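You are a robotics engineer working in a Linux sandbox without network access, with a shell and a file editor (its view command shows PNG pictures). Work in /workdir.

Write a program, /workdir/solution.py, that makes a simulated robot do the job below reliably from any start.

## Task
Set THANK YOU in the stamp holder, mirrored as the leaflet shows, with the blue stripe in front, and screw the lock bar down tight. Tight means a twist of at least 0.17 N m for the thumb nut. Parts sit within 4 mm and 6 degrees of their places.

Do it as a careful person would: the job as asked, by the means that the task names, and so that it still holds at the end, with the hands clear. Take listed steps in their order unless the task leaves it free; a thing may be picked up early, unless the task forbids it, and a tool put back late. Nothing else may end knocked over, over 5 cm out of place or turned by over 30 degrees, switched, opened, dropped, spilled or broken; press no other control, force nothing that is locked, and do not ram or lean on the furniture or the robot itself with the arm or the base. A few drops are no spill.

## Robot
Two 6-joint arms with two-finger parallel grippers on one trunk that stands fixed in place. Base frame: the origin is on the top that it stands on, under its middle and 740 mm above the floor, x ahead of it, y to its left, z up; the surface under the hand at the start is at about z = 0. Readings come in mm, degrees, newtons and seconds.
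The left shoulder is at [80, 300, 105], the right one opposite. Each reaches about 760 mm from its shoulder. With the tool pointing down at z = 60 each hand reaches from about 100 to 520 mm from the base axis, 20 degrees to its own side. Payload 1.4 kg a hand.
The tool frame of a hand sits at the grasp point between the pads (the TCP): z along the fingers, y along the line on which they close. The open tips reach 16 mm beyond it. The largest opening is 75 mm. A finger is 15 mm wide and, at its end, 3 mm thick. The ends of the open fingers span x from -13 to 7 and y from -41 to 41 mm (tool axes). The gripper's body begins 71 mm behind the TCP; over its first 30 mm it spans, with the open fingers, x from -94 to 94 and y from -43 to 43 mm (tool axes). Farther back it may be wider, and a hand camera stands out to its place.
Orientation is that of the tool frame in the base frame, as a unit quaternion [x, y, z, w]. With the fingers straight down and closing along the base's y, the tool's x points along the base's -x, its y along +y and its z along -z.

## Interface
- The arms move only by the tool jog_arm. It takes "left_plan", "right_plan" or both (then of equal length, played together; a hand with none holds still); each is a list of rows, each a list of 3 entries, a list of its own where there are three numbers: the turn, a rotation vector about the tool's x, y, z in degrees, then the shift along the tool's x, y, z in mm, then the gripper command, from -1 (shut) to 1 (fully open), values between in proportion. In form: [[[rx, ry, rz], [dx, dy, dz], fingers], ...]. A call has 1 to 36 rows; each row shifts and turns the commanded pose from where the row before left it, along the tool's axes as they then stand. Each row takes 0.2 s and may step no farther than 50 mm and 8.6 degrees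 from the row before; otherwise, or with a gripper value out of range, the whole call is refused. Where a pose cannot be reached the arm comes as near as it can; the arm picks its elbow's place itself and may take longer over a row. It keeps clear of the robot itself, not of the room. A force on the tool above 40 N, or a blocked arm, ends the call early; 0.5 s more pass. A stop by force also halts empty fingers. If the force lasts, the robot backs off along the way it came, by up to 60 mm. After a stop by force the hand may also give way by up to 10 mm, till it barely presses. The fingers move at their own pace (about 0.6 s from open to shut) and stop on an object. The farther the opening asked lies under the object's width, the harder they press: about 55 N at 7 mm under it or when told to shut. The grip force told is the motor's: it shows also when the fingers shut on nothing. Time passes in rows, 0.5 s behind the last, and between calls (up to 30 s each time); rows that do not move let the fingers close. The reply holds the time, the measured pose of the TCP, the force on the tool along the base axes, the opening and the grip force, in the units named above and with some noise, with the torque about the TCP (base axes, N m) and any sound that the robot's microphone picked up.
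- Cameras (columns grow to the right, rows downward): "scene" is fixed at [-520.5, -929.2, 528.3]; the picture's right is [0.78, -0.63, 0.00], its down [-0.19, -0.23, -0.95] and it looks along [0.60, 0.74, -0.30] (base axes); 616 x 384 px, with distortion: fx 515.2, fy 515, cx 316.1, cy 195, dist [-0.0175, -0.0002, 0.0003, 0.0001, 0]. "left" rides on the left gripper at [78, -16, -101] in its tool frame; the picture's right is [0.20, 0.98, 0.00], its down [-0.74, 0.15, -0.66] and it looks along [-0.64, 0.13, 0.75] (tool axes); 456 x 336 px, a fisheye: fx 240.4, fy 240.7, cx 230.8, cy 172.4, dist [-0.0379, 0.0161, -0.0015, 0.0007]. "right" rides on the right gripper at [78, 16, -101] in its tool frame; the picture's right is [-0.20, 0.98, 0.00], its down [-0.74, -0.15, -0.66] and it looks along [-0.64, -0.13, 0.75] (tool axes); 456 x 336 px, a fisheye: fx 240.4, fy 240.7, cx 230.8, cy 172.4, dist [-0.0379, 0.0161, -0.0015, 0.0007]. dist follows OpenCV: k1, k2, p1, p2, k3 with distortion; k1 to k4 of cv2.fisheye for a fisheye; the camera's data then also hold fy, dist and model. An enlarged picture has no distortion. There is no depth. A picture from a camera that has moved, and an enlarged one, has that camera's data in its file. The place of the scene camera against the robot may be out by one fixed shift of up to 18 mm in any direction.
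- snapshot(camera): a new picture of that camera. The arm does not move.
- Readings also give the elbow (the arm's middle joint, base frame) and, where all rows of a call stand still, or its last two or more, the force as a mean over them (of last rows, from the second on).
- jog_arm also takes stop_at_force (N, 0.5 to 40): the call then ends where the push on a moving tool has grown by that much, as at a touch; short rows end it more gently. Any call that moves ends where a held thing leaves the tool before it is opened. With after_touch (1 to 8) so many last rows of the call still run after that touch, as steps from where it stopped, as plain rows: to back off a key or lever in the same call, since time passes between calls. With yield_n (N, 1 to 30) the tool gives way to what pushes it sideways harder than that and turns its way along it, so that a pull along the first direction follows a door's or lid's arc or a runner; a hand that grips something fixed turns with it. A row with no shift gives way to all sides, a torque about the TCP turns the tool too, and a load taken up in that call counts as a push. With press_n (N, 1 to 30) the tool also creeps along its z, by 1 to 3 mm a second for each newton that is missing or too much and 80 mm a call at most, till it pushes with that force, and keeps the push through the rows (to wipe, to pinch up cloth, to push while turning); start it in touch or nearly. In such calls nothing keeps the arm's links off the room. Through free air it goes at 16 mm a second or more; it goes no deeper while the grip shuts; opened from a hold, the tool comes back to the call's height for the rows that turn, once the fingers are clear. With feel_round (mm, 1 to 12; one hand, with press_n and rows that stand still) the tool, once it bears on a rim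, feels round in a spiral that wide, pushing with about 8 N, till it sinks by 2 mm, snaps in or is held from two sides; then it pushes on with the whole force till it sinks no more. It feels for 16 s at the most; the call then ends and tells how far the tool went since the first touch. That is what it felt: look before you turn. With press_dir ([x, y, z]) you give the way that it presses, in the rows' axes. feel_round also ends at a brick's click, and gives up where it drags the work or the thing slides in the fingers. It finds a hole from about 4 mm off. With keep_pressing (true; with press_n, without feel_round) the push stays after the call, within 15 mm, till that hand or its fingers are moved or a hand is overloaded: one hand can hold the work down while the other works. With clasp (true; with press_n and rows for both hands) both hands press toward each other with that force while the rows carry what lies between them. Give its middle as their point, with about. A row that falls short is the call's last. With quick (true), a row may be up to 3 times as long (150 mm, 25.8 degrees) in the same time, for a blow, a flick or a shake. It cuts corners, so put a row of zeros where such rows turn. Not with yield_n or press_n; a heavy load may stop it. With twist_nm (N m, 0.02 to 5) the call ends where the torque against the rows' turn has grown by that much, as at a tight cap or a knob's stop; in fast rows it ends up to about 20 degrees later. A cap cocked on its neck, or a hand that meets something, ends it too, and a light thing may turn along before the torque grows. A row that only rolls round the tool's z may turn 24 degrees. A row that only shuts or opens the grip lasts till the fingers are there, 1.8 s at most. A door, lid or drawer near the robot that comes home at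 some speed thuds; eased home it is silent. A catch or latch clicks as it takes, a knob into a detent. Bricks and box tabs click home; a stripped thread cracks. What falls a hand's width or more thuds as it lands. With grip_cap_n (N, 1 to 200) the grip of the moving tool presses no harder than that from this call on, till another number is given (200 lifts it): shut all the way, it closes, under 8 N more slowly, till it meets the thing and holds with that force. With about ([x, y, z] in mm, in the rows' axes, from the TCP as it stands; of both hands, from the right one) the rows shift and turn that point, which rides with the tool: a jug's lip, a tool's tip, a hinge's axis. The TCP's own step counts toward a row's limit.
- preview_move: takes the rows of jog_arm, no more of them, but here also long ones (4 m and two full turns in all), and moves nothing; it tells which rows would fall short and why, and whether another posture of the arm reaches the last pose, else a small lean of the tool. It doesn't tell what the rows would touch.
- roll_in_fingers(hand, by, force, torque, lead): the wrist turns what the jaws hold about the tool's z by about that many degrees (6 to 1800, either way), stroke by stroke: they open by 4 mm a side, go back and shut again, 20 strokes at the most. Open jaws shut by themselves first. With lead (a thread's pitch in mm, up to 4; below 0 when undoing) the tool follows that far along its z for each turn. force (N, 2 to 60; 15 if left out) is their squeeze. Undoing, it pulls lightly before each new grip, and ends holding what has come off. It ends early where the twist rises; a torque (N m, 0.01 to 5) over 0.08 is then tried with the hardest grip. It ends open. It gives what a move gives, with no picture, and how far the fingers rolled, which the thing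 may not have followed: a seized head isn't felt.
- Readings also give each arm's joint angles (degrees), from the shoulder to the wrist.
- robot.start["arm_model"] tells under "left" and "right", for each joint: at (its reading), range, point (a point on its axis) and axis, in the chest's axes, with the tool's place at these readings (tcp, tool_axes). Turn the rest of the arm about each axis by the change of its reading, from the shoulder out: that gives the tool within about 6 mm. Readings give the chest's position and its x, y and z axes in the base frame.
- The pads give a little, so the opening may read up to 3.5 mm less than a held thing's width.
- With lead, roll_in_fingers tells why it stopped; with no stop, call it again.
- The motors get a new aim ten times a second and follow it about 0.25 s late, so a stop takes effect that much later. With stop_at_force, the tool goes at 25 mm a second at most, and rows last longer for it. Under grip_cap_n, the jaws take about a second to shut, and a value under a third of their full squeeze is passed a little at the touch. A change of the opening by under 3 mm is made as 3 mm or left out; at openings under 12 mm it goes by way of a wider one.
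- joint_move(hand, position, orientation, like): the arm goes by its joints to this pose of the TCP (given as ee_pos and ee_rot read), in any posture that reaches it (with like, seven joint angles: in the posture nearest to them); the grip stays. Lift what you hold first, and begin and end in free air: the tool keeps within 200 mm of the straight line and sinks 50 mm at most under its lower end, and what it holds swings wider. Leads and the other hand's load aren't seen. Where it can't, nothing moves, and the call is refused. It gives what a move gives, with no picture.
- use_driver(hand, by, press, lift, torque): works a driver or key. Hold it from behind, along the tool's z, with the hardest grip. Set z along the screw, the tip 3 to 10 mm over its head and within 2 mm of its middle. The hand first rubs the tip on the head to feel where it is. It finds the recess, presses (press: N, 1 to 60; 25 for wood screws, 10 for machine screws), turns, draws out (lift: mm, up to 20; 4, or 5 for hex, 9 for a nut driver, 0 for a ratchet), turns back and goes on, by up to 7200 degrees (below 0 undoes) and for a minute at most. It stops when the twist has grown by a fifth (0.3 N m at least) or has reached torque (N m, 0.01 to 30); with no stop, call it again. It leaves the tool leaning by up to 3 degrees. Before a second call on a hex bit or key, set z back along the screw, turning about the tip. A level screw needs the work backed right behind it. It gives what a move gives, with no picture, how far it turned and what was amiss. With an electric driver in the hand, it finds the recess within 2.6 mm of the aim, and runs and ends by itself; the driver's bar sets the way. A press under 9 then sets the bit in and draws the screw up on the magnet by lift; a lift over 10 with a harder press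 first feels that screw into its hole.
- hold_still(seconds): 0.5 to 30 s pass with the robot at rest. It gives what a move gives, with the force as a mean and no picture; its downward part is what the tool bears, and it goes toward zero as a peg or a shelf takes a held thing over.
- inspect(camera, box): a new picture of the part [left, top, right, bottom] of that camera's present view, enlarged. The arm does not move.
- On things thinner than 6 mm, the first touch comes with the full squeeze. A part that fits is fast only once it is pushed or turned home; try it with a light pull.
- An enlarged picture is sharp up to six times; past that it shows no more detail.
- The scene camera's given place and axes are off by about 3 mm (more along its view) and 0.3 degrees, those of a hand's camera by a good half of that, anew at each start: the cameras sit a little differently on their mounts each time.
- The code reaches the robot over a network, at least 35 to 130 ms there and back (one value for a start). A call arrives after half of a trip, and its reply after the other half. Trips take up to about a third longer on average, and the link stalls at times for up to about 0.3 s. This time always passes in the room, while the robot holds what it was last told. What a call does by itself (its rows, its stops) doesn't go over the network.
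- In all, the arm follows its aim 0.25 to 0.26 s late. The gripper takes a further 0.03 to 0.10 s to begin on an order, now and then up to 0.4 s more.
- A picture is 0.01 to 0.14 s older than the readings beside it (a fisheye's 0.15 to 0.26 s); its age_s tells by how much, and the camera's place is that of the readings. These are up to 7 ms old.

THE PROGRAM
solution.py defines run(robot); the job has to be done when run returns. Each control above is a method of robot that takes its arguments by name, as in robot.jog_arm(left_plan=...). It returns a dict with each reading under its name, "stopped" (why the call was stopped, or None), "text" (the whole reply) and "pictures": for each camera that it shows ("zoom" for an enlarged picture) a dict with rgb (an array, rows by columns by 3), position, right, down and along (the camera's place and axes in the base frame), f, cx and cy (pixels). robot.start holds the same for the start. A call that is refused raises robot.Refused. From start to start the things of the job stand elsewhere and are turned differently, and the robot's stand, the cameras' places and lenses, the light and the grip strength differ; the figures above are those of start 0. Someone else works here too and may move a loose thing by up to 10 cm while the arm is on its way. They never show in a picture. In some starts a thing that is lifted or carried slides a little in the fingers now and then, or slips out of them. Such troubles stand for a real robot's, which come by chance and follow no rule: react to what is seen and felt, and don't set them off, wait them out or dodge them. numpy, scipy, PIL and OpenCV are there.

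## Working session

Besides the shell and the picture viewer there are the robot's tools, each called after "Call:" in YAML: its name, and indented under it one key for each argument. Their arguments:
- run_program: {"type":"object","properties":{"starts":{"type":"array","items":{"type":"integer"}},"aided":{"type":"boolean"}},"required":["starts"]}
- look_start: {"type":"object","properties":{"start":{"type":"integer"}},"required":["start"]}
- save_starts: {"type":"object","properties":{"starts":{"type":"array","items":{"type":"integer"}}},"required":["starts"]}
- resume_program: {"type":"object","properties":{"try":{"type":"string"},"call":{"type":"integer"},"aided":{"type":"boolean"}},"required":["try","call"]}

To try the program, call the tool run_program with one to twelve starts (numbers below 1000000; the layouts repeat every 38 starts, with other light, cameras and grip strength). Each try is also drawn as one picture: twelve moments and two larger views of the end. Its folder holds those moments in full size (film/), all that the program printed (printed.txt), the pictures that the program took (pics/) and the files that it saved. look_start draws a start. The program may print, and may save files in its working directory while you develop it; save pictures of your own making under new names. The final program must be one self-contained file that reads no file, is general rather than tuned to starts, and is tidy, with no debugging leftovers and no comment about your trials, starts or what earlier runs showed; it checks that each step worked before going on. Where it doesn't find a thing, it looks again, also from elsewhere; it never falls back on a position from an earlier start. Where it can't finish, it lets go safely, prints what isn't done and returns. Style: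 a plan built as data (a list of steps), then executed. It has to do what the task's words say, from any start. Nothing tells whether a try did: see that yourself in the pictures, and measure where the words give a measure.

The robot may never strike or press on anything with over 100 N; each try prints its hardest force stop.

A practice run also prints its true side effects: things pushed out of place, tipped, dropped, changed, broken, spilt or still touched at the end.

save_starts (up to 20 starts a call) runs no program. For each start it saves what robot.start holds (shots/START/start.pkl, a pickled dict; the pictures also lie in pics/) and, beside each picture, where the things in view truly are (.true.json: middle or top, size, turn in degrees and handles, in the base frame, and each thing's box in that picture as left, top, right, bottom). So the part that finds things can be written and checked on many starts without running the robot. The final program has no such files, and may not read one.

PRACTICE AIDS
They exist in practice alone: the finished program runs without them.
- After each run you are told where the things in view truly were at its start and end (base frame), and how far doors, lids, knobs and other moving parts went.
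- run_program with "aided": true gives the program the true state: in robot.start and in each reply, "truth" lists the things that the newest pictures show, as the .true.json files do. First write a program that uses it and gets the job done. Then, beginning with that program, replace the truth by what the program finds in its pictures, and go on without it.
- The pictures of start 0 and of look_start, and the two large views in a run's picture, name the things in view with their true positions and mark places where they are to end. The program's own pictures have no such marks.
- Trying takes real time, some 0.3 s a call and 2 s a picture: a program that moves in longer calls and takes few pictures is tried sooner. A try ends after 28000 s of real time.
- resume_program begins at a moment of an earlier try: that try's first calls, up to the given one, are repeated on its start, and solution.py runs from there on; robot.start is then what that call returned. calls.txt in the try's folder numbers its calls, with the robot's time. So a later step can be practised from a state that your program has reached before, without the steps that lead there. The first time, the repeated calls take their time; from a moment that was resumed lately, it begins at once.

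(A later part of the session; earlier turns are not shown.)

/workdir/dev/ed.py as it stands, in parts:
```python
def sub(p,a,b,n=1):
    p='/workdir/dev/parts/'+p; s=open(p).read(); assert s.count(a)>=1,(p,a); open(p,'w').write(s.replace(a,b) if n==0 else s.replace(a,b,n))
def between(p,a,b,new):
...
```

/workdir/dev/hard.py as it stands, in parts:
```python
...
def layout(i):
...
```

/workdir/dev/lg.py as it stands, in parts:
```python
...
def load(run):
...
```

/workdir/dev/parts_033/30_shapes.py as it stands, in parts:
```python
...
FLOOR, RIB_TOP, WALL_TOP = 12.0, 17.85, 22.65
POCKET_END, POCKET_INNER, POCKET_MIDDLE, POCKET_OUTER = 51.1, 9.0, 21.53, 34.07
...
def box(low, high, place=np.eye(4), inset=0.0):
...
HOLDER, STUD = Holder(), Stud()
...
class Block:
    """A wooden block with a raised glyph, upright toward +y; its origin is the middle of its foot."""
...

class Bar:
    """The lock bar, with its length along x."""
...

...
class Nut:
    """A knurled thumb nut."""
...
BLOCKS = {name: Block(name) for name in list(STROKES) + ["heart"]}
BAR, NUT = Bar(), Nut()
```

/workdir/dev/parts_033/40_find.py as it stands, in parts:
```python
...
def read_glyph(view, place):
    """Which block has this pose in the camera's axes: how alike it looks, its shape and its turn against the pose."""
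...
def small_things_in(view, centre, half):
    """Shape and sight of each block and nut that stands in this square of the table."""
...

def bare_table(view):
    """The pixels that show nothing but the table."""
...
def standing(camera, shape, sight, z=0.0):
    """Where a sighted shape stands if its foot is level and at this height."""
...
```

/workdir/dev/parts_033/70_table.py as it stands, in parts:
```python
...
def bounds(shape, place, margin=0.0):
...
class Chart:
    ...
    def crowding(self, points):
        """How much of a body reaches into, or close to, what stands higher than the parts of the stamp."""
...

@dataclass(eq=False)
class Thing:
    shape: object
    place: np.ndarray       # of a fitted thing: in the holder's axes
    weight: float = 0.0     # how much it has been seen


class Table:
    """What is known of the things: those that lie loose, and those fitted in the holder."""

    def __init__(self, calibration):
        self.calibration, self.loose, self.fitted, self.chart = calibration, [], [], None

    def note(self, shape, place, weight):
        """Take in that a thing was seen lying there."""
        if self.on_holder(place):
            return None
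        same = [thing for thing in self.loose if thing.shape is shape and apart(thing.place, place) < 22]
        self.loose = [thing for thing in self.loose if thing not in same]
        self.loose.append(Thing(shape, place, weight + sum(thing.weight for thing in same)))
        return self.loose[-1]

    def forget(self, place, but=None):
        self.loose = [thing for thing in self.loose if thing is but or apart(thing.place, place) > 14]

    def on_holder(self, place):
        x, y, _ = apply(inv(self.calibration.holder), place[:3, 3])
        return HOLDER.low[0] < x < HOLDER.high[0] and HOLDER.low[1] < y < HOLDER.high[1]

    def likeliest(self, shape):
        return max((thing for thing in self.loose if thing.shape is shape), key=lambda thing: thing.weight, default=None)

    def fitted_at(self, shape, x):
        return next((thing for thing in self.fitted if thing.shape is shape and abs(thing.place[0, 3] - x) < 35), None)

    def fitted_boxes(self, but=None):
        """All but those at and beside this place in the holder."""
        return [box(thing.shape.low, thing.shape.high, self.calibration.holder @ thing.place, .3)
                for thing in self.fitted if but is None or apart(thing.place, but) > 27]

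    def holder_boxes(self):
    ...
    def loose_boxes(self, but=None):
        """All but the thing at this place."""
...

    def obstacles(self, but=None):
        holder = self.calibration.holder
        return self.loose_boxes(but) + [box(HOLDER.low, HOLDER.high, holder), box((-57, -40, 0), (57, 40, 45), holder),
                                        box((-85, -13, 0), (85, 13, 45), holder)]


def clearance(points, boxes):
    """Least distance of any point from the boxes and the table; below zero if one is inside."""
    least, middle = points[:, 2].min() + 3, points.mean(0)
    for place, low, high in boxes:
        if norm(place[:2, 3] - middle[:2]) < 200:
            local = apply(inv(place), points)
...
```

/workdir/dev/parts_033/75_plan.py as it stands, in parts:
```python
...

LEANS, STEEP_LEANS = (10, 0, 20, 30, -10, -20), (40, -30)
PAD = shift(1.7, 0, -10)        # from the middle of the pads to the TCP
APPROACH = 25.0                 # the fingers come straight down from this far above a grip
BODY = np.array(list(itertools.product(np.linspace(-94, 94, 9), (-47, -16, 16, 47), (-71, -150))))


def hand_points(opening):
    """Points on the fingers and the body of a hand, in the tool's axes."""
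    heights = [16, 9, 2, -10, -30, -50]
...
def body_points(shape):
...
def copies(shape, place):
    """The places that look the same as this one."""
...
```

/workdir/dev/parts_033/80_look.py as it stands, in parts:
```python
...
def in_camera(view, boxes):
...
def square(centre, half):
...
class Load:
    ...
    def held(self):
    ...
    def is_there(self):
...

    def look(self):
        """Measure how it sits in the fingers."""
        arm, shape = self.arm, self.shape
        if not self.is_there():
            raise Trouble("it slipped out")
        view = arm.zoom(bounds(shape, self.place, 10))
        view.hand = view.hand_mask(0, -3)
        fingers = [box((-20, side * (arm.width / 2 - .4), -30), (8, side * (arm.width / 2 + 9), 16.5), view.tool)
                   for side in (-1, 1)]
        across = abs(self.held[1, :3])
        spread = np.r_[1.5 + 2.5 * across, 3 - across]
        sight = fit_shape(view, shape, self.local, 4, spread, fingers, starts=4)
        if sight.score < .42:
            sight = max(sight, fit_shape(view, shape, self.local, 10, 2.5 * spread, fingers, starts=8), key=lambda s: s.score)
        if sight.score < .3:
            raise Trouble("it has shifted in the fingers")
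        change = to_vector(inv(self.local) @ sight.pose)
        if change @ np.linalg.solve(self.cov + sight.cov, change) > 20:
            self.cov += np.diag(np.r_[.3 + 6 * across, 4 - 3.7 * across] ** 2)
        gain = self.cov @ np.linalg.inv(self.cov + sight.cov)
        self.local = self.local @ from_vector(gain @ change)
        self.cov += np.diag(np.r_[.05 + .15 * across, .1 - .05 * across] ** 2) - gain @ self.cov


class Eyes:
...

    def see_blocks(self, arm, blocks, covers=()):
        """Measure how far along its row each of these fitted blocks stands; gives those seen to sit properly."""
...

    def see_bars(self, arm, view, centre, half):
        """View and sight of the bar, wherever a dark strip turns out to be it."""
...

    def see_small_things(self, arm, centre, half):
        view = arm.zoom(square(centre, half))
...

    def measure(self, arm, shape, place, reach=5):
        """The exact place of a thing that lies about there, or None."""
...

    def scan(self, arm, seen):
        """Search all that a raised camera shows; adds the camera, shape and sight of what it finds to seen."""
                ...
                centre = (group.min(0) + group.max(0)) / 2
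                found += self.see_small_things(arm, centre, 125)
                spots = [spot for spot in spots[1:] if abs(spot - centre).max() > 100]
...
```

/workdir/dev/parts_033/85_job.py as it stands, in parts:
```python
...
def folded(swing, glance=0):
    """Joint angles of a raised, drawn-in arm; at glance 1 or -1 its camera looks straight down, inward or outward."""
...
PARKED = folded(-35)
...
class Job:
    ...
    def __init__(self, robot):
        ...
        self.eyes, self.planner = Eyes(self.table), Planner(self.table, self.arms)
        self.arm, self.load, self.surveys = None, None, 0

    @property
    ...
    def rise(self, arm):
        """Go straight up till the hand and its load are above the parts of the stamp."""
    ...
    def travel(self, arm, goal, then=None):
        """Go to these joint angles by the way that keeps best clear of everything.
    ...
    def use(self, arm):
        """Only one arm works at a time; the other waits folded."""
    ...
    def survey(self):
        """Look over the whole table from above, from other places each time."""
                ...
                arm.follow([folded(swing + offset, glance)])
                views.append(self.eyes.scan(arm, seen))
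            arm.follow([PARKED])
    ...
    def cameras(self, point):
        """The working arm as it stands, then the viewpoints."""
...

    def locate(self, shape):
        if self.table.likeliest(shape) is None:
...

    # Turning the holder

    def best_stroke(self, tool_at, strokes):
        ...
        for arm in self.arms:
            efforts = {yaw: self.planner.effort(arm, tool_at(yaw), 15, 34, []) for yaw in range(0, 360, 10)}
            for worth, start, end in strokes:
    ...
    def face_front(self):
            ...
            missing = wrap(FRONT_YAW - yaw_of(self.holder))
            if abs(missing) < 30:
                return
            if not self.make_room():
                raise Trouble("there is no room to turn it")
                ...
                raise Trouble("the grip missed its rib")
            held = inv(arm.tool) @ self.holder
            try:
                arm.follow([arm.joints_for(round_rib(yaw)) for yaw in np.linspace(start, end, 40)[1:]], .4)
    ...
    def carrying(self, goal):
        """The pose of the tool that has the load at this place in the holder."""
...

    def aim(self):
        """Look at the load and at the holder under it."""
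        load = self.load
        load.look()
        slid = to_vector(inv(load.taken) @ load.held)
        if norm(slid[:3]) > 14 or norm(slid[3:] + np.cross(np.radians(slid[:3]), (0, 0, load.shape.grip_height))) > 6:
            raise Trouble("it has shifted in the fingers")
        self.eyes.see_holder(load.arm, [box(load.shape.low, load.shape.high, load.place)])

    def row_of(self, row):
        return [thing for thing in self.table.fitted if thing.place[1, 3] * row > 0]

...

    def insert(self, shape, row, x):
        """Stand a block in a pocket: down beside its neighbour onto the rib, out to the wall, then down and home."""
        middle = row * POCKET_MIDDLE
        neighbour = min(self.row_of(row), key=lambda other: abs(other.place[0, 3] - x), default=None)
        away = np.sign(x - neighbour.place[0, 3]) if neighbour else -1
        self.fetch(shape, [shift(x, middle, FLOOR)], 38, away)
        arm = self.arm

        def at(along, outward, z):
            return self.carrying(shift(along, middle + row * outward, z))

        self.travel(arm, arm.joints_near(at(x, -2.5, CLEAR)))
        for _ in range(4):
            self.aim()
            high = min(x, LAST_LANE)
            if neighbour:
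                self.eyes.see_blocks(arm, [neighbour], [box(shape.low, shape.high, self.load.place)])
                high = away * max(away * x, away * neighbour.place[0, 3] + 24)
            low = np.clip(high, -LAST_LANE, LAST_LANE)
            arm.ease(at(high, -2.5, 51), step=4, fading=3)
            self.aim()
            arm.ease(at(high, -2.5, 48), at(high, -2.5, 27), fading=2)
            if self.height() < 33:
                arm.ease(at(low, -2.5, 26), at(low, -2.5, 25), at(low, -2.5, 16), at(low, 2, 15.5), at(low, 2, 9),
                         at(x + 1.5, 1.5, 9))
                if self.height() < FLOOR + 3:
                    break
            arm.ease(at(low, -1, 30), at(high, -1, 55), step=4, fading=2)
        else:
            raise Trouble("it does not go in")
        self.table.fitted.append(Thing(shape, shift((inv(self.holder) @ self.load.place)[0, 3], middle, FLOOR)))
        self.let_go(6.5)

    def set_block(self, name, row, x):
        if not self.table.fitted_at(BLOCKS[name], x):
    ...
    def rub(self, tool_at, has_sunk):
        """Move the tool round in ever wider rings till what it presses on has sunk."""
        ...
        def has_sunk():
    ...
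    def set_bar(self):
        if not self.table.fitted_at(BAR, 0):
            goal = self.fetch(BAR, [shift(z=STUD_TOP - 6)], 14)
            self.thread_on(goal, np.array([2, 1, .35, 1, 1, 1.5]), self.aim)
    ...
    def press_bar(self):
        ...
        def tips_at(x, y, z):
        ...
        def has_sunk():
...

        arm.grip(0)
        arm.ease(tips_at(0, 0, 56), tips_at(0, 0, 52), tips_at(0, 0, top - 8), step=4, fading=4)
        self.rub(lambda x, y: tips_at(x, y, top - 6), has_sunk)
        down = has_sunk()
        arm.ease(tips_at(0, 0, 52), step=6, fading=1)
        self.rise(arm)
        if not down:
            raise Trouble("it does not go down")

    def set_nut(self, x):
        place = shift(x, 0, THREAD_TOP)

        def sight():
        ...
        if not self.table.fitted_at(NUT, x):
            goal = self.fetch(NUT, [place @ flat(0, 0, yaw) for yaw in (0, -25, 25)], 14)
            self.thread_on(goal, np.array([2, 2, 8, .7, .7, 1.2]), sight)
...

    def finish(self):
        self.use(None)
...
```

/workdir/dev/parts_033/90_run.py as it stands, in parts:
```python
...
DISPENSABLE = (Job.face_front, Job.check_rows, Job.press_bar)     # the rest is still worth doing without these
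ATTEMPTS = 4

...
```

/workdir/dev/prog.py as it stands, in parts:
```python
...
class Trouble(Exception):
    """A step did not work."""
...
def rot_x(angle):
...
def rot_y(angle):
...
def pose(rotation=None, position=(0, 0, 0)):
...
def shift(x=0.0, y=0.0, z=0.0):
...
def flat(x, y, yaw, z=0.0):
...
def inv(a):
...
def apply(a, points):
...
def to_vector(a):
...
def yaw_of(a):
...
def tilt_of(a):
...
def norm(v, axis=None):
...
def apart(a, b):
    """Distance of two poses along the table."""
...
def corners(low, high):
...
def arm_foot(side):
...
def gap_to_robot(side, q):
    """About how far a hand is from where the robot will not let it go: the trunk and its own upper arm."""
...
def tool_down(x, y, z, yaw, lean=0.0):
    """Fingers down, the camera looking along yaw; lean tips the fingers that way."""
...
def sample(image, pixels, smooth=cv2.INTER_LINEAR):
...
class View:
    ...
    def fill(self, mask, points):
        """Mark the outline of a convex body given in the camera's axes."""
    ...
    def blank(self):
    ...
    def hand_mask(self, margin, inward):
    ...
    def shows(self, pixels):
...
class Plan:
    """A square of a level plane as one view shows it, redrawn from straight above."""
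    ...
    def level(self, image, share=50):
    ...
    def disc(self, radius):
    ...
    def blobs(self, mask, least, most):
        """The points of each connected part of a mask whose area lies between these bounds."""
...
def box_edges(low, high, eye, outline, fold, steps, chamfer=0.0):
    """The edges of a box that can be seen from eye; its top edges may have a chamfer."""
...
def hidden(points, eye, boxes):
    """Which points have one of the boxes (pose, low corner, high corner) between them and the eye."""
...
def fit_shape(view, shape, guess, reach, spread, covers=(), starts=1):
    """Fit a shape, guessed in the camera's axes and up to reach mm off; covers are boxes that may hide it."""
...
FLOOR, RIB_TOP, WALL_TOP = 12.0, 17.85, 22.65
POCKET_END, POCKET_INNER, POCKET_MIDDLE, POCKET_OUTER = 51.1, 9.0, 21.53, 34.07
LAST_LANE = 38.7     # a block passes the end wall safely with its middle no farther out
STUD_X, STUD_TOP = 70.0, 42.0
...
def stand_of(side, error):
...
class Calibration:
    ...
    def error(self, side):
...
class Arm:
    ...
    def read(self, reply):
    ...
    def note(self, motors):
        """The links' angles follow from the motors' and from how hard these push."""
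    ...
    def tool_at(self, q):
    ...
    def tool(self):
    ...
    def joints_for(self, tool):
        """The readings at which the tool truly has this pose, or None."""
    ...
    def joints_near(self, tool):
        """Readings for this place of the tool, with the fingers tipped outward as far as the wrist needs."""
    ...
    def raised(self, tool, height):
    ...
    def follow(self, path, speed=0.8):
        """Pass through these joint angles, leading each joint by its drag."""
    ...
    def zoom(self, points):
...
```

```bash
cd /workdir; cat > /tmp/e2.py <<'EOF'
import sys; sys.path.insert(0,'/workdir/dev')
from ed import *
# ---- shapes
sub('30_shapes.py','''class Bar:''','''class Fallen:
    """A block that is not on its foot, whatever its glyph; if it lies on a side, the glyph is at its +x end."""
    name, lean = "fallen block", 0
    rough, depth_error, turn_error = .25, .005, (1, 1, 1)

    def __init__(self, length, width, top, on_glyph=False):
        self.low, self.high = (-length / 2, -width / 2, 3 * on_glyph), (length / 2, width / 2, top)
        self.turns, self.grips = (2, Block.grips) if on_glyph else (1, (0, 180))
        self.grip_height = top - 8

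    def edges(self, eye):
        return np.vstack(box_edges(self.low, self.high, eye, WOOD, FOLD, (1.2, 1.2, 1.2), .5))


class Bar:''')
sub('30_shapes.py','''BAR, NUT = Bar(), Nut()''','''FALLEN = [Fallen(30, 24, 20), Fallen(30, 20, 24), Fallen(20, 24, 33, on_glyph=True)]
BAR, NUT = Bar(), Nut()''')
# ---- find
sub('40_find.py','''def bare_table(view):''','''def ink_on(view, shape, place, low, high):
    """Of a box in a fallen block's axes: the share that is in view, and the share of that which is dark."""
    points = np.stack(np.meshgrid(*map(np.linspace, low, high, (8, 8, 8))), -1).reshape(-1, 3)
    top = corners((-5, -5, shape.high[2]), (5, 5, shape.high[2]))
    pixels = view.pixels(apply(place, np.vstack([points, top])))
    green, wood = np.split(sample(view.rgb, pixels)[:, 1], [len(points)])
    seen = view.shows(pixels[:len(points)]) & ~hidden(points, inv(place)[:3, 3], [box(shape.low, shape.high, inset=.1)])
    return seen.mean(), (seen & (green < .4 * wood.max())).sum() / max(seen.sum(), 1)


def fallen_blocks_in(view, centre, half, known):
    """Shape and sight of each plain wooden box of a block's size, but for those in the known shapes and poses."""
    plan, to_camera, taken = Plan(view, centre, half, 14, 1.0), inv(view.camera()), view.blank()
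    for shape, place in known:
        view.fill(taken, apply(place, corners(np.array(shape.low) - 2, np.array(shape.high) + (2, 2, 4))))
    wood = (plan.warmth > plan.level(plan.warmth) + .2) & (sample(taken, view.pixels(apply(to_camera, plan.points))) == 0)
    found = []
    for points in plan.blobs(cv2.morphologyEx(wood.astype(np.uint8), cv2.MORPH_OPEN, plan.disc(4)) > 0, 400, 2200)[:4]:
        fits = [(shape, fit_shape(view, shape, to_camera @ flat(*points.mean(0), yaw), 7, (1, 1, 15, 5, 5, 2)))
                for shape in FALLEN for yaw in range(0, 180, 30)]
        shape = max(fits, key=lambda fit: fit[1].score * fit[1].shown)[0]
        sight = max((sight for other, sight in fits if other is shape), key=lambda sight: sight.score * sight.shown)
        (x, y, z), ends = shape.high, [sight.pose, sight.pose @ flat(0, 0, 180)]
        if sight.score > .45 and sight.shown > .7 and ink_on(view, shape, sight.pose, (3 - x, 3 - y, z), (x - 3, y - 3, z))[1] < .1:
            inks = [ink_on(view, shape, end, (x + .3, 3 - y, 3), (x + 2.7, y - 3, z - 3)) for end in ends]
            end = ends[np.argmax([seen * (dark - .15) for seen, dark in inks])]
            found.append((shape, fit_shape(view, shape, end, 2, (2, 2, 3, 2, 2, 2))))
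    return found


def bare_table(view):''')
# ---- table
sub('70_table.py','''    def likeliest(self, shape):
        return max((thing for thing in self.loose if thing.shape is shape), key=lambda thing: thing.weight, default=None)
''','''    def candidates(self, shape):
        """The loose things that may be of this shape, the likeliest first."""
        kinds = [shape] + (FALLEN if isinstance(shape, Block) else [])
        return sorted((thing for thing in self.loose if thing.shape in kinds),
                      key=lambda thing: (thing.shape is not shape, -thing.weight))
''')
between('70_table.py','    def obstacles','def clearance','''    def obstacles(self, but=None):
        """The loose things, the holder with all that goes into it, and the plates that the arms stand on."""
        holder = self.calibration.holder
        stands = [stand_of(side, self.calibration.error(side)) @ shift(*arm_foot(side)) for side in SIDES.values()]
        return (self.loose_boxes(but) + [box((-45, -116, -9), (45, 116, 52), stand) for stand in stands]
                + [box(HOLDER.low, HOLDER.high, holder), box((-57, -40, 0), (57, 40, 45), holder),
                   box((-85, -13, 0), (85, 13, 45), holder)])


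''')
sub('70_table.py','least, middle = points[:, 2].min() + 3, points.mean(0)','least, middle = 2 * points[:, 2].min() - 2, points.mean(0)')
sub('70_table.py','if norm(place[:2, 3] - middle[:2]) < 200:','if norm(place[:2, 3] - middle[:2]) < 170 + max(high):')
# ---- plan
between('75_plan.py','LEANS, STEEP','def hand_points','''LEANS = (10, 0, 20, 30, -10, -20)
ROUGH = dict(leans=LEANS + (40, -30), sways=(0, -14, 14, -28, 28), offsets=(0, -4, 4))   # for a thing in a tight spot
PAD = shift(1.7, 0, -10)        # from the middle of the pads to the TCP
APPROACH = shift(z=25)          # the fingers come straight down from this far above a grip
BODY = np.array(list(itertools.product(np.linspace(-94, 94, 9), (-47, -16, 16, 47), (-71, -110, -150))))


''')
between('75_plan.py','@dataclass(eq=False)\nclass Grasp',None,'''@dataclass(eq=False)
class Grasp:
    arm: Arm
    reach: np.ndarray       # the pose of the open hand, in the thing's axes
    pose: np.ndarray        # and of the shut one, to which the thing aligns itself
    width: float
    effort: float


@dataclass
class Move:
    """Take a thing from source and bring it to target; last tells whether that is its goal."""
    effort: float
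    grasp: Grasp
    source: np.ndarray
    target: np.ndarray
    last: bool = False


class Planner:
    """Chooses the arm and the grip for a thing, and a place to set it down where one grip will not do."""
    DETOUR = 6.0

    def __init__(self, table, arms):
        self.table, self.arms, self.failures = table, arms, []

    def avoid(self, arm, tool, penalty):
        """From now on, poses like this one count as more awkward."""
        self.failures.append((arm, tool, penalty))

    def grasps(self, shape, turns, leans, sways=(0,), offsets=(0,), away=0):
        """Grips on a thing on the table; away is the side of its x on which it will have no neighbour."""
        grasps = []
        for arm, turn, lean, sway, offset in itertools.product(self.arms, turns, leans, sways, offsets):
            overhang = max(.2 * (lean - 10) * away * np.cos(np.radians(turn)), 0)
            height = shape.grip_height + .09 * abs(lean) + .08 * abs(sway)
            pads = flat(away * min(2 + overhang, 5), 0, turn) @ tool_down(offset, 0, height, 0, lean)
            effort = (.025 * abs(lean - shape.lean) + .1 * max(abs(lean) - 25, 0) + .3 * (turn % 180 > 0) + .6 * overhang
                      + .006 * sway ** 2 + .3 * abs(offset))
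            grasps.append(Grasp(arm, pads @ pose(rot_x(sway)) @ PAD, pads @ PAD, 2 * shape.high[1 if turn % 180 == 0 else 0], effort))
        return grasps

    def effort(self, arm, tool, lift, opening, boxes):
        """How awkward it is to have the tool at this pose, coming from where lift would shift it."""
        joints = [arm.joints_for(tool), arm.joints_for(lift @ tool)]
        room = min(map(joint_room, joints))
        if room < 3:
            return np.inf
        gap = min(gap_to_robot(arm.side, q) for q in joints + [2 * joints[1] - joints[0]])
        points = apply(tool, hand_points(opening))
        if gap < -3 or (clear := clearance(points, boxes)) < -1.5:
            return np.inf
        penalties = [penalty for other, bad, penalty in self.failures
                     if other is arm and apart(tool, bad) < 40 and np.trace(tool[:3, :3].T @ bad[:3, :3]) > 2.975]
        return (.1 * max(10 - room, 0) + .08 * max(55 - joints[0][2], 0) + .015 * max(35 - gap, 0) ** 2 + sum(penalties)
                + .3 * max(5 - clear, 0) ** 2 + self.table.chart.crowding(points))

    def options(self, grasps, places, boxes, taking=False, lift=APPROACH):
        """For each grasp that can be had: the effort at the easiest of these places, and that place."""
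        best = {grasp: min(((self.effort(grasp.arm, place @ (grasp.reach if taking else grasp.pose), lift, grasp.width + 9, boxes),
                             place) for place in places), key=lambda option: option[0]) for grasp in grasps}
        return {grasp: option for grasp, option in best.items() if option[0] < np.inf}

    @staticmethod
    def join(sources, targets, last=False):
        moves = [Move(grasp.effort + sources[grasp][0] + targets[grasp][0], grasp, sources[grasp][1], targets[grasp][1], last)
                 for grasp in sources if grasp in targets]
        return min(moves, key=lambda move: move.effort, default=None)

    @staticmethod
    def easiest(options, count=3):
        """The few easiest grasps of each arm."""
        ranked = sorted(options, key=lambda grasp: options[grasp][0] + grasp.effort)
        return [grasp for side in SIDES.values() for grasp in [g for g in ranked if g.arm.side == side][:count]]

    def is_free(self, shape, place, boxes):
        points = apply(place, body_points(shape))
        return self.table.chart.height(points, 10).max() < 30 and clearance(points + (0, 0, 10), boxes) > 10

    def free_spots(self, shape, near, boxes, count=8):
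        """Bare places to set a thing down, each at every turn, beginning with those near a point."""
        grid = np.array(list(itertools.product(np.arange(160, 480, 25), np.arange(-650, 651, 25))), float)
        ease = np.min([abs(norm(grid - arm_foot(side)[:2], 1) - 340) for side in SIDES.values()], 0)
        taken = []
        for point in grid[np.argsort(norm(grid - near, 1) + 1.5 * ease)]:
            if len(taken) < count and self.table.chart.height(point, 10) < 30 and all(norm(point - other) > 55 for other in taken):
                places = [flat(*point, yaw) for yaw in range(0, 360 // shape.turns, 30)]
                places = [place for place in places if self.is_free(shape, place, boxes)]
                if places:
                    taken.append(point)
                    yield places

    def removals(self, thing, near, boxes):
        """For one free spot after another: the moves that bring a thing there."""
        shape = thing.shape
        sources = self.options(self.grasps(shape, shape.grips, **ROUGH), copies(shape, thing.place),
                               self.table.obstacles(thing.place), True)
        for places in self.free_spots(shape, near, boxes, 12):
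            moves = [self.join(sources, self.options(self.easiest(sources), copies(shape, place), boxes)) for place in places]
            yield [move for move in moves if move]

    def next_move(self, thing, targets):
        """The move that takes a thing to one of the targets, or the first of two."""
        if not targets:
            raise Trouble("its goal is out of reach")
        shape, boxes = thing.shape, self.table.obstacles(thing.place)
        best = self.join(self.options(targets, copies(shape, thing.place), boxes, True), targets, True)
        least, floor = best.effort if best else np.inf, min(effort + grasp.effort for grasp, (effort, _) in targets.items())
        spots = self.removals(thing, next(iter(targets.values()))[1][:2, 3], boxes)
        while least > floor + self.DETOUR and (moves := next(spots, None)) is not None:
            for first in moves:
                second = self.join(self.options(self.easiest(targets), copies(shape, first.target), boxes, True), targets)
                if second and first.effort + second.effort + self.DETOUR / 2 < least:
                    best, least = first, first.effort + second.effort + self.DETOUR / 2
        if best is None:
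            raise Trouble("it is out of reach")
        return best

    def fitting(self, thing, goals, lift, away):
        """The next move toward one of these places in the holder."""
        grasps = self.grasps(thing.shape, (0, 180), LEANS, away=away)
        return self.next_move(thing, self.options(grasps, goals, self.table.loose_boxes(thing.place), lift=lift))

    def righting(self, thing):
        """The next move toward tipping a fallen block so far that it drops onto its -x end."""
        shape, boxes = thing.shape, self.table.obstacles(thing.place)
        tipped = pose(rot_y(-74))
        tipped = shift(z=-bounds(shape, tipped)[:, 2].min()) @ tipped
        goals = [place @ tipped for places in self.free_spots(shape, thing.place[:2, 3], boxes, 4) for place in places]
        grasps = self.grasps(shape, (0,), (-34, -42)) + self.grasps(shape, (180,), (34, 42))
        return self.next_move(thing, self.options(grasps, goals, boxes) if goals else {})

    def aside(self, thing, room):
        """The move that takes a thing out of a box."""
        spots = self.removals(thing, thing.place[:2, 3], self.table.obstacles(thing.place) + [room])
        moves = list(itertools.chain(*itertools.islice(spots, 3)))
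        if not moves:
            raise Trouble(f"{thing.shape.name} is out of reach")
        return min(moves, key=lambda move: move.effort)

    def spot_for(self, load):
        """A place on the table for what a hand holds."""
        arm, boxes, best = load.arm, self.table.obstacles(), (np.inf, None)
        for places in self.free_spots(load.shape, arm.tool[:2, 3], boxes):
            for place in itertools.chain(*(copies(load.shape, place) for place in places)):
                effort = self.effort(arm, place @ inv(load.held), APPROACH, arm.width + 10, boxes)
                best = min(best, (effort, place), key=lambda option: option[0])
            if best[0] < 1:
                break
        if best[1] is None:
            raise Trouble("no room to set it down")
        return best[1]
''')
# ---- look
between('80_look.py','    def look(self):','        change = to_vector','''    def look(self):
        """Measure how it sits in the fingers; tells whether it could be made out."""
        arm, shape = self.arm, self.shape
        if not self.is_there():
            raise Trouble("it slipped out")
        view = arm.zoom(bounds(shape, self.place, 10))
        view.hand = view.hand_mask(0, -3)
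        fingers = [box((-20, side * (arm.width / 2 - .4), -30), (8, side * (arm.width / 2 + 9), 16.5), view.tool)
                   for side in (-1, 1)]
        across = abs(self.held[1, :3])
        spread = np.r_[1.5 + 2.5 * across, 3 - across]
        sight = fit_shape(view, shape, self.local, 1.5, .4 * spread, fingers)
        for reach in (4, 10):
            shifted = fit_shape(view, shape, self.local, reach, spread * reach / 4, fingers, starts=reach)
            sight = shifted if shifted.score > sight.score + .05 else sight
            if sight.score > .42:
                break
        if sight.score < .3:
            return False
''')
sub('80_look.py','''        self.cov += np.diag(np.r_[.05 + .15 * across, .1 - .05 * across] ** 2) - gain @ self.cov
''','''        self.cov += np.diag(np.r_[.05 + .15 * across, .1 - .05 * across] ** 2) - gain @ self.cov
        return True
''')
between('80_look.py','    def see_blocks','    def see_bars','''    def see_blocks(self, arm, blocks):
        """Measure how far along its row each of these fitted blocks stands; gives those seen to sit properly."""
        holder, seated = self.calibration.holder, []
        view = arm.zoom(np.vstack([bounds(block.shape, holder @ block.place, 14) for block in blocks]))
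        for block in blocks if view else ():
            hiding = self.table.holder_boxes() + self.table.fitted_boxes(block.place)
            for x in block.place[0, 3] + np.array([0, 6, -6, 12, -12]):
                guess = shift(np.clip(x, 10 - POCKET_END, POCKET_END - 10), block.place[1, 3], FLOOR)
                beside = [box(block.shape.low, block.shape.high, holder @ guess @ shift(20.5 * side), .3)
                          for side in {np.sign(other.place[0, 3] - block.place[0, 3]) for other in self.table.fitted
                                       if other is not block and apart(other.place, block.place) < 27}]
                sight = fit_shape(view, block.shape, inv(view.camera()) @ holder @ guess, 4, (2, 2, 3, 3, 2, 3),
                                  in_camera(view, hiding + beside), 3)
                off = to_vector(inv(holder @ guess) @ standing(view.camera(), block.shape, sight, FLOOR))
                likeness, shape, turn = read_glyph(view, sight.pose)
                if likeness > .7 and shape is block.shape and turn % (360 / shape.turns) == 0 \\
                        and abs(off[4]) < 2.4 and abs(off[2]) < 5:
                    block.place = guess @ shift(off[3])
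                    seated.append(block)
                    break
        return seated

''')
between('80_look.py','    def see_small_things','    def measure','''    def see_small_things(self, arm, centre, half, fallen=True):
        """View, shape and sight of the blocks and nuts in a square of the table."""
        view = arm.zoom(square(centre, half))
        if view is None:
            return []
        found = small_things_in(view, centre, half + 20)
        if fallen:
            known = [(shape, sight.pose) for shape, sight in found]
            known += [(thing.shape, inv(view.camera()) @ self.calibration.holder @ thing.place) for thing in self.table.fitted]
            found += fallen_blocks_in(view, centre, half + 20, known)
        return [(view, shape, sight) for shape, sight in found]

''')
sub('80_look.py','def scan(self, arm, seen):','def scan(self, arm, seen, fallen):')
sub('80_look.py','self.see_small_things(arm, centre, 125)','self.see_small_things(arm, centre, 125, fallen)')
EOF
python /tmp/e2.py; grep -n "likeliest\|planner.failed\|APPROACH\|see_blocks\|load.look\|PARKED" dev/parts/85_job.py
```

```text
8:PARKED = folded(-35)
70:        self.planner.failed.append((arm, arm.tool_at(goal)))
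76:            self.travel(self.arm, PARKED)
84:            arm.follow([arm.raised(arm.tool, 170), folded(arm.q[0]), PARKED])
97:            arm.follow([PARKED])
125:        if self.table.likeliest(shape) is None:
127:        if self.table.likeliest(shape) is None:
129:        return self.table.likeliest(shape)
155:        arm.slide(shift(z=APPROACH) @ move.source @ grasp.pose, speed=.4)
161:        arm.ease(shift(z=APPROACH - 4) @ tool, shift(z=APPROACH - 5) @ tool, tool, step=4)
184:        load.look()
204:            self.planner.failed.append((move.grasp.arm, move.source @ move.grasp.pose))
289:        load.look()
302:            seen = self.eyes.see_blocks(arm, blocks)
324:                self.eyes.see_blocks(arm, [neighbour], [box(shape.low, shape.high, self.load.place)])
380:                load.look()
```

```bash
cd /workdir; cat > /tmp/e3.py <<'EOF'
import sys; sys.path.insert(0,'/workdir/dev')
from ed import *
J='85_job.py'
sub(J,'PARKED = folded(-35)','PARKED = np.array([-80, 25, 55, 85, 90, 0.0])')
sub(J,'''        self.arm, self.load, self.surveys = None, None, 0
''','''        self.arm, self.load = None, None
        self.left_at = None     # where a thing last left the fingers without standing in a known place
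        self.surveys, self.leeway = 0, 30
''')
sub(J,"self.planner.failed.append((arm, arm.tool_at(goal)))","self.planner.avoid(arm, arm.tool_at(goal) if then is None else then, 15)")
sub(J,'''            arm.follow([arm.raised(arm.tool, 170), folded(arm.q[0]), PARKED])''','''            arm.follow([arm.raised(arm.tool, 170), folded(arm.q[0]), PARKED])''')
sub(J,"self.eyes.scan(arm, seen)","self.eyes.scan(arm, seen, self.surveys > 1)")
between(J,'    def locate(self','    # Turning the holder','''    def search(self, shape, point):
        """Look round a point from one side after another, till one more thing that may be of this shape is known."""
        known = len(self.table.candidates(shape))
        for arm in self.cameras(point):
            self.eyes.look_over(arm, point, 130, shape is BAR)
            if len(self.table.candidates(shape)) > known:
                return

    def locate(self, shape):
        point, self.left_at = self.left_at, None
        if point is not None:
            self.search(shape, point)
        if not self.table.candidates(shape):
            self.survey()
        if not self.table.candidates(shape):
            raise Trouble("it is nowhere to be seen")
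        return self.table.candidates(shape)[0]

    # Taking and setting down

    def approach(self, thing, move):
        """Go above a thing and look; tells whether it lies as the move expects."""
        arm, shape = move.grasp.arm, thing.shape
        self.use(arm)
        arm.opening = move.grasp.width + 16
        tool = move.source @ move.grasp.reach
        self.travel(arm, arm.joints_near(shift(z=CLEAR - 5) @ tool), tool)
        self.table.loose.remove(thing)
        found = [other for other in self.eyes.look_over(arm, thing.place[:2, 3], 55) if other.shape is shape]
        if shape is BAR and (place := self.eyes.measure(arm, BAR, move.source, 8)) is not None:
            found = [self.table.note(BAR, place, 2)]
        for other in found:
            place = min(copies(shape, other.place), key=lambda place: abs(yaw_of(inv(move.source) @ place)))
            if apart(place, move.source) < 15 and abs(yaw_of(inv(move.source) @ place)) < 16:
                self.table.forget(place, but=other)
                move.source = place if shape is not NUT else flat(*place[:2, 3], yaw_of(move.source))
                return True
        if not found:
            self.planner.avoid(arm, tool, 4)
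            self.left_at = thing.place[:2, 3]
        return False

    def take(self, shape, move):
        arm, grasp = move.grasp.arm, move.grasp
        gap = clearance(apply(move.source @ grasp.reach, hand_points(grasp.width + 8)), self.table.obstacles(move.source))
        arm.opening = grasp.width + 8 + 2 * np.clip((gap - 2) / 2, 0, 3)
        arm.slide(APPROACH @ move.source @ grasp.reach, speed=.4)
        place = self.eyes.measure(arm, shape, move.source)
        if place is None:
            raise Trouble("it is not there any more")
        place = flat(*place[:2, 3], yaw_of(move.source if shape is NUT else place))
        tool = place @ grasp.reach
        arm.ease(shift(z=-4) @ APPROACH @ tool, shift(z=-5) @ APPROACH @ tool, tool, step=4)
        if abs(arm.tool[2, 3] - tool[2, 3]) < 6:
            arm.settle(place, inv(grasp.reach), np.array([3, 3, 3, 1.5, 1.5, 1.5]), 2)
        if abs(arm.miss(place, inv(grasp.reach))[3:]).max() > 4:
            raise Trouble("the fingers did not get round it")
        arm.grip(0, grip_cap_n=200)
        if not -4 < arm.width - grasp.width < 2.5:
            raise Trouble("the grip missed it")
        held = inv(arm.tool) @ tool @ inv(grasp.pose)
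        held[1, 3] -= apply(held, (0, 0, shape.grip_height))[1]
        self.table.forget(place)
        self.load = Load(arm, shape, held)

    def pick_up(self, thing, move):
        """Lift a thing as the move says; tells whether that was possible."""
        try:
            if not self.approach(thing, move):
                return False
            self.take(thing.shape, move)
        except Blocked:
            return False
        except Trouble:
            self.planner.avoid(move.grasp.arm, move.source @ move.grasp.reach, 8)
            raise
        self.rise(self.arm)
        self.load.look()
        return True

    def let_go(self, gap):
        """Open the fingers by this much on each side, and lift the hand."""
        arm = self.arm
        arm.grip(arm.width + 1 + 2 * gap)
        self.load = None
        self.rise(arm)

    def set_down(self, place):
        load, arm = self.load, self.arm
        self.travel(arm, arm.joints_near(shift(z=CLEAR) @ place @ inv(load.held)), place @ inv(load.held))
        known = load.look()
        self.eyes.look_over(arm, place[:2, 3], 70)
        if not self.planner.is_free(load.shape, place, self.table.obstacles()):
            raise Trouble("its place on the table is taken")
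        arm.follow([arm.joints_near(shift(z=z) @ place @ inv(load.held)) for z in (45, 30, 15)], .3)
        arm.ease(shift(z=-2) @ place @ inv(load.held), step=4)
        if self.height() > place[2, 3] + 12:
            raise Trouble("it did not reach the table")
        if known and tilt_of(place) < 5:
            self.table.note(load.shape, flat(*load.place[:2, 3], yaw_of(load.place)), 10)
        else:
            self.left_at = place[:2, 3]
        self.let_go(5)

    def fetch(self, shape, goals, lift, away=0):
        """Get a thing into a hand so that it can go to one of the goals in the holder; gives that goal."""
        for _ in range(30):
            thing = self.locate(shape)
            if thing.shape is shape:
                move = self.planner.fitting(thing, [self.holder @ goal for goal in goals], self.holder @ lift @ inv(self.holder), away)
            else:
                move = self.planner.righting(thing)
            goal = inv(self.holder) @ move.target
            if self.pick_up(thing, move):
                if move.last and thing.shape is shape:
                    return goal
                self.set_down(move.target)
        raise Trouble("it cannot be got hold of")

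''')
sub(J,"self.planner.effort(arm, tool_at(yaw), 15, 34, [])","self.planner.effort(arm, tool_at(yaw), shift(z=15), 34, [])")
sub(J,"            if abs(missing) < 30:\n                return\n","            if abs(missing) < self.leeway:\n                return\n")
sub(J,"            held = inv(arm.tool) @ self.holder\n","            held, self.leeway = inv(arm.tool) @ self.holder, 12\n")
between(J,'    def aim(self):','    def row_of','''    def aim(self):
        """Look at the load and at the holder under it."""
        load = self.load
        known = load.look()
        slid = to_vector(inv(load.taken) @ load.held)
        slid[3:] += np.cross(np.radians(slid[:3]), (0, 0, load.shape.grip_height))
        if not known or norm(slid[:3]) > 14 or norm(slid[3:]) > 6:
            raise Trouble("it has shifted in the fingers")
        self.eyes.see_holder(load.arm, [box(load.shape.low, load.shape.high, load.place)])

''')
between(J,'    def insert(self','    def set_block','''    def insert(self, shape, row, x):
        """Stand a block in a pocket: down beside its neighbour onto the rib, out to the wall, then down and home."""
        middle = row * POCKET_MIDDLE
        neighbour = min(self.row_of(row), key=lambda other: abs(other.place[0, 3] - x), default=None)
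        away = np.sign(x - neighbour.place[0, 3]) if neighbour else -1
        high = away * max(away * x, away * neighbour.place[0, 3] + 24) if neighbour else min(x, LAST_LANE)
        low = np.clip(high, -LAST_LANE, LAST_LANE)
        self.fetch(shape, [shift(x, middle, FLOOR)], shift(high - x, -2.5 * row, 43), away)
        arm = self.arm

        def at(along, outward, z):
            return self.carrying(shift(along, middle + row * outward, z))

        self.travel(arm, arm.joints_near(at(high, -2.5, CLEAR)))
        for _ in range(3):
            self.aim()
            arm.ease(at(high, -2.5, 51), step=4, fading=3)
            self.aim()
            arm.ease(at(high, -2.5, 48), at(high, -2.5, 27), fading=2)
            if self.height() < 33:
                arm.ease(at(low, -2.5, 26), at(low, -2.5, 25), at(low, -2.5, 16), at(low, 3, 16), at(low, 3, 9), at(x + 1.5, 1.5, 9))
            for along, outward in ((0, 5), (1.5, 7), (-1.5, 7)):
                if FLOOR + 2 < self.height() < WALL_TOP - 2:
                    arm.ease(at(low + along, outward, self.height()), at(low + along, outward - 1, 9), at(x + 1.5, 1.5, 9))
            if self.height() < FLOOR + 3:
                self.table.fitted.append(Thing(shape, shift((inv(self.holder) @ self.load.place)[0, 3], middle, FLOOR)))
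                return self.let_go(6.5)
            arm.ease(at(low, -1, 30), at(high, -1, 55), step=4, fading=2)
        raise Trouble("it does not go in")

''')
sub(J,"goal = self.fetch(BAR, [shift(z=STUD_TOP - 6)], 14)","goal = self.fetch(BAR, [shift(z=STUD_TOP - 6)], shift(z=26))")
sub(J,"for yaw in (0, -25, 25)], 14)","for yaw in (0, -25, 25)], shift(z=26))")
between(J,'''        arm.grip(0)
        arm.ease(tips_at(0, 0, 56)''','    def set_nut','''        arm.grip(0)
        for x in (0, 46, -46, 0):
            arm.ease(tips_at(x, 0, 56), step=6, fading=1)
            arm.ease(tips_at(x, 0, 52), tips_at(x, 0, top - 8), step=4, fading=4)
            self.rub(lambda dx, dy: tips_at(x + dx, dy, top - 6), has_sunk)
            down = has_sunk() and x == 0
            arm.ease(tips_at(x, 0, 54), step=6, fading=1)
            if down:
                return self.rise(arm)
        raise Trouble("it does not go down")

''')
between(J,'    def finish(self):',None,'''    # Ending well

    def recover(self):
        """Get the working hand free and clear, setting down what it holds."""
        arm = self.arm
        if arm is None:
            return
        arm.read(self.robot.hold_still(seconds=.5))
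        if self.load and not self.load.is_there():
            self.left_at, self.load = self.load.place[:2, 3], None
        if self.load:
            self.planner.avoid(arm, arm.tool, 1.5)
            self.set_down(self.planner.spot_for(self.load))
        elif arm.opening == 0:
            self.let_go(4)
        self.rise(arm)

    def finish(self):
        self.recover()
        self.use(None)
''')
sub('90_run.py','ATTEMPTS = 4','ATTEMPTS = 6')
EOF
python /tmp/e3.py; python dev/build.py; python - <<'EOF'
import sys; sys.path.insert(0,'/workdir/dev')
import hard,numpy as np,collections
c=collections.Counter()
for i in range(38):
    for t in hard.layout(i):
        p=t.get('centre') or t.get('top'); s=t.get('size',[0,0,0])
        top=p[2]+(s[2]/2 if 'centre' in t else 0)
        if top>120 and min(np.hypot(p[0]-60,p[1]-300),np.hypot(p[0]-60,p[1]+300))<520: c[(t['name'],int(round(top,-1)))]+=1
print(c)
EOF
```

```text
Counter({('lantern post', 150): 44})
```

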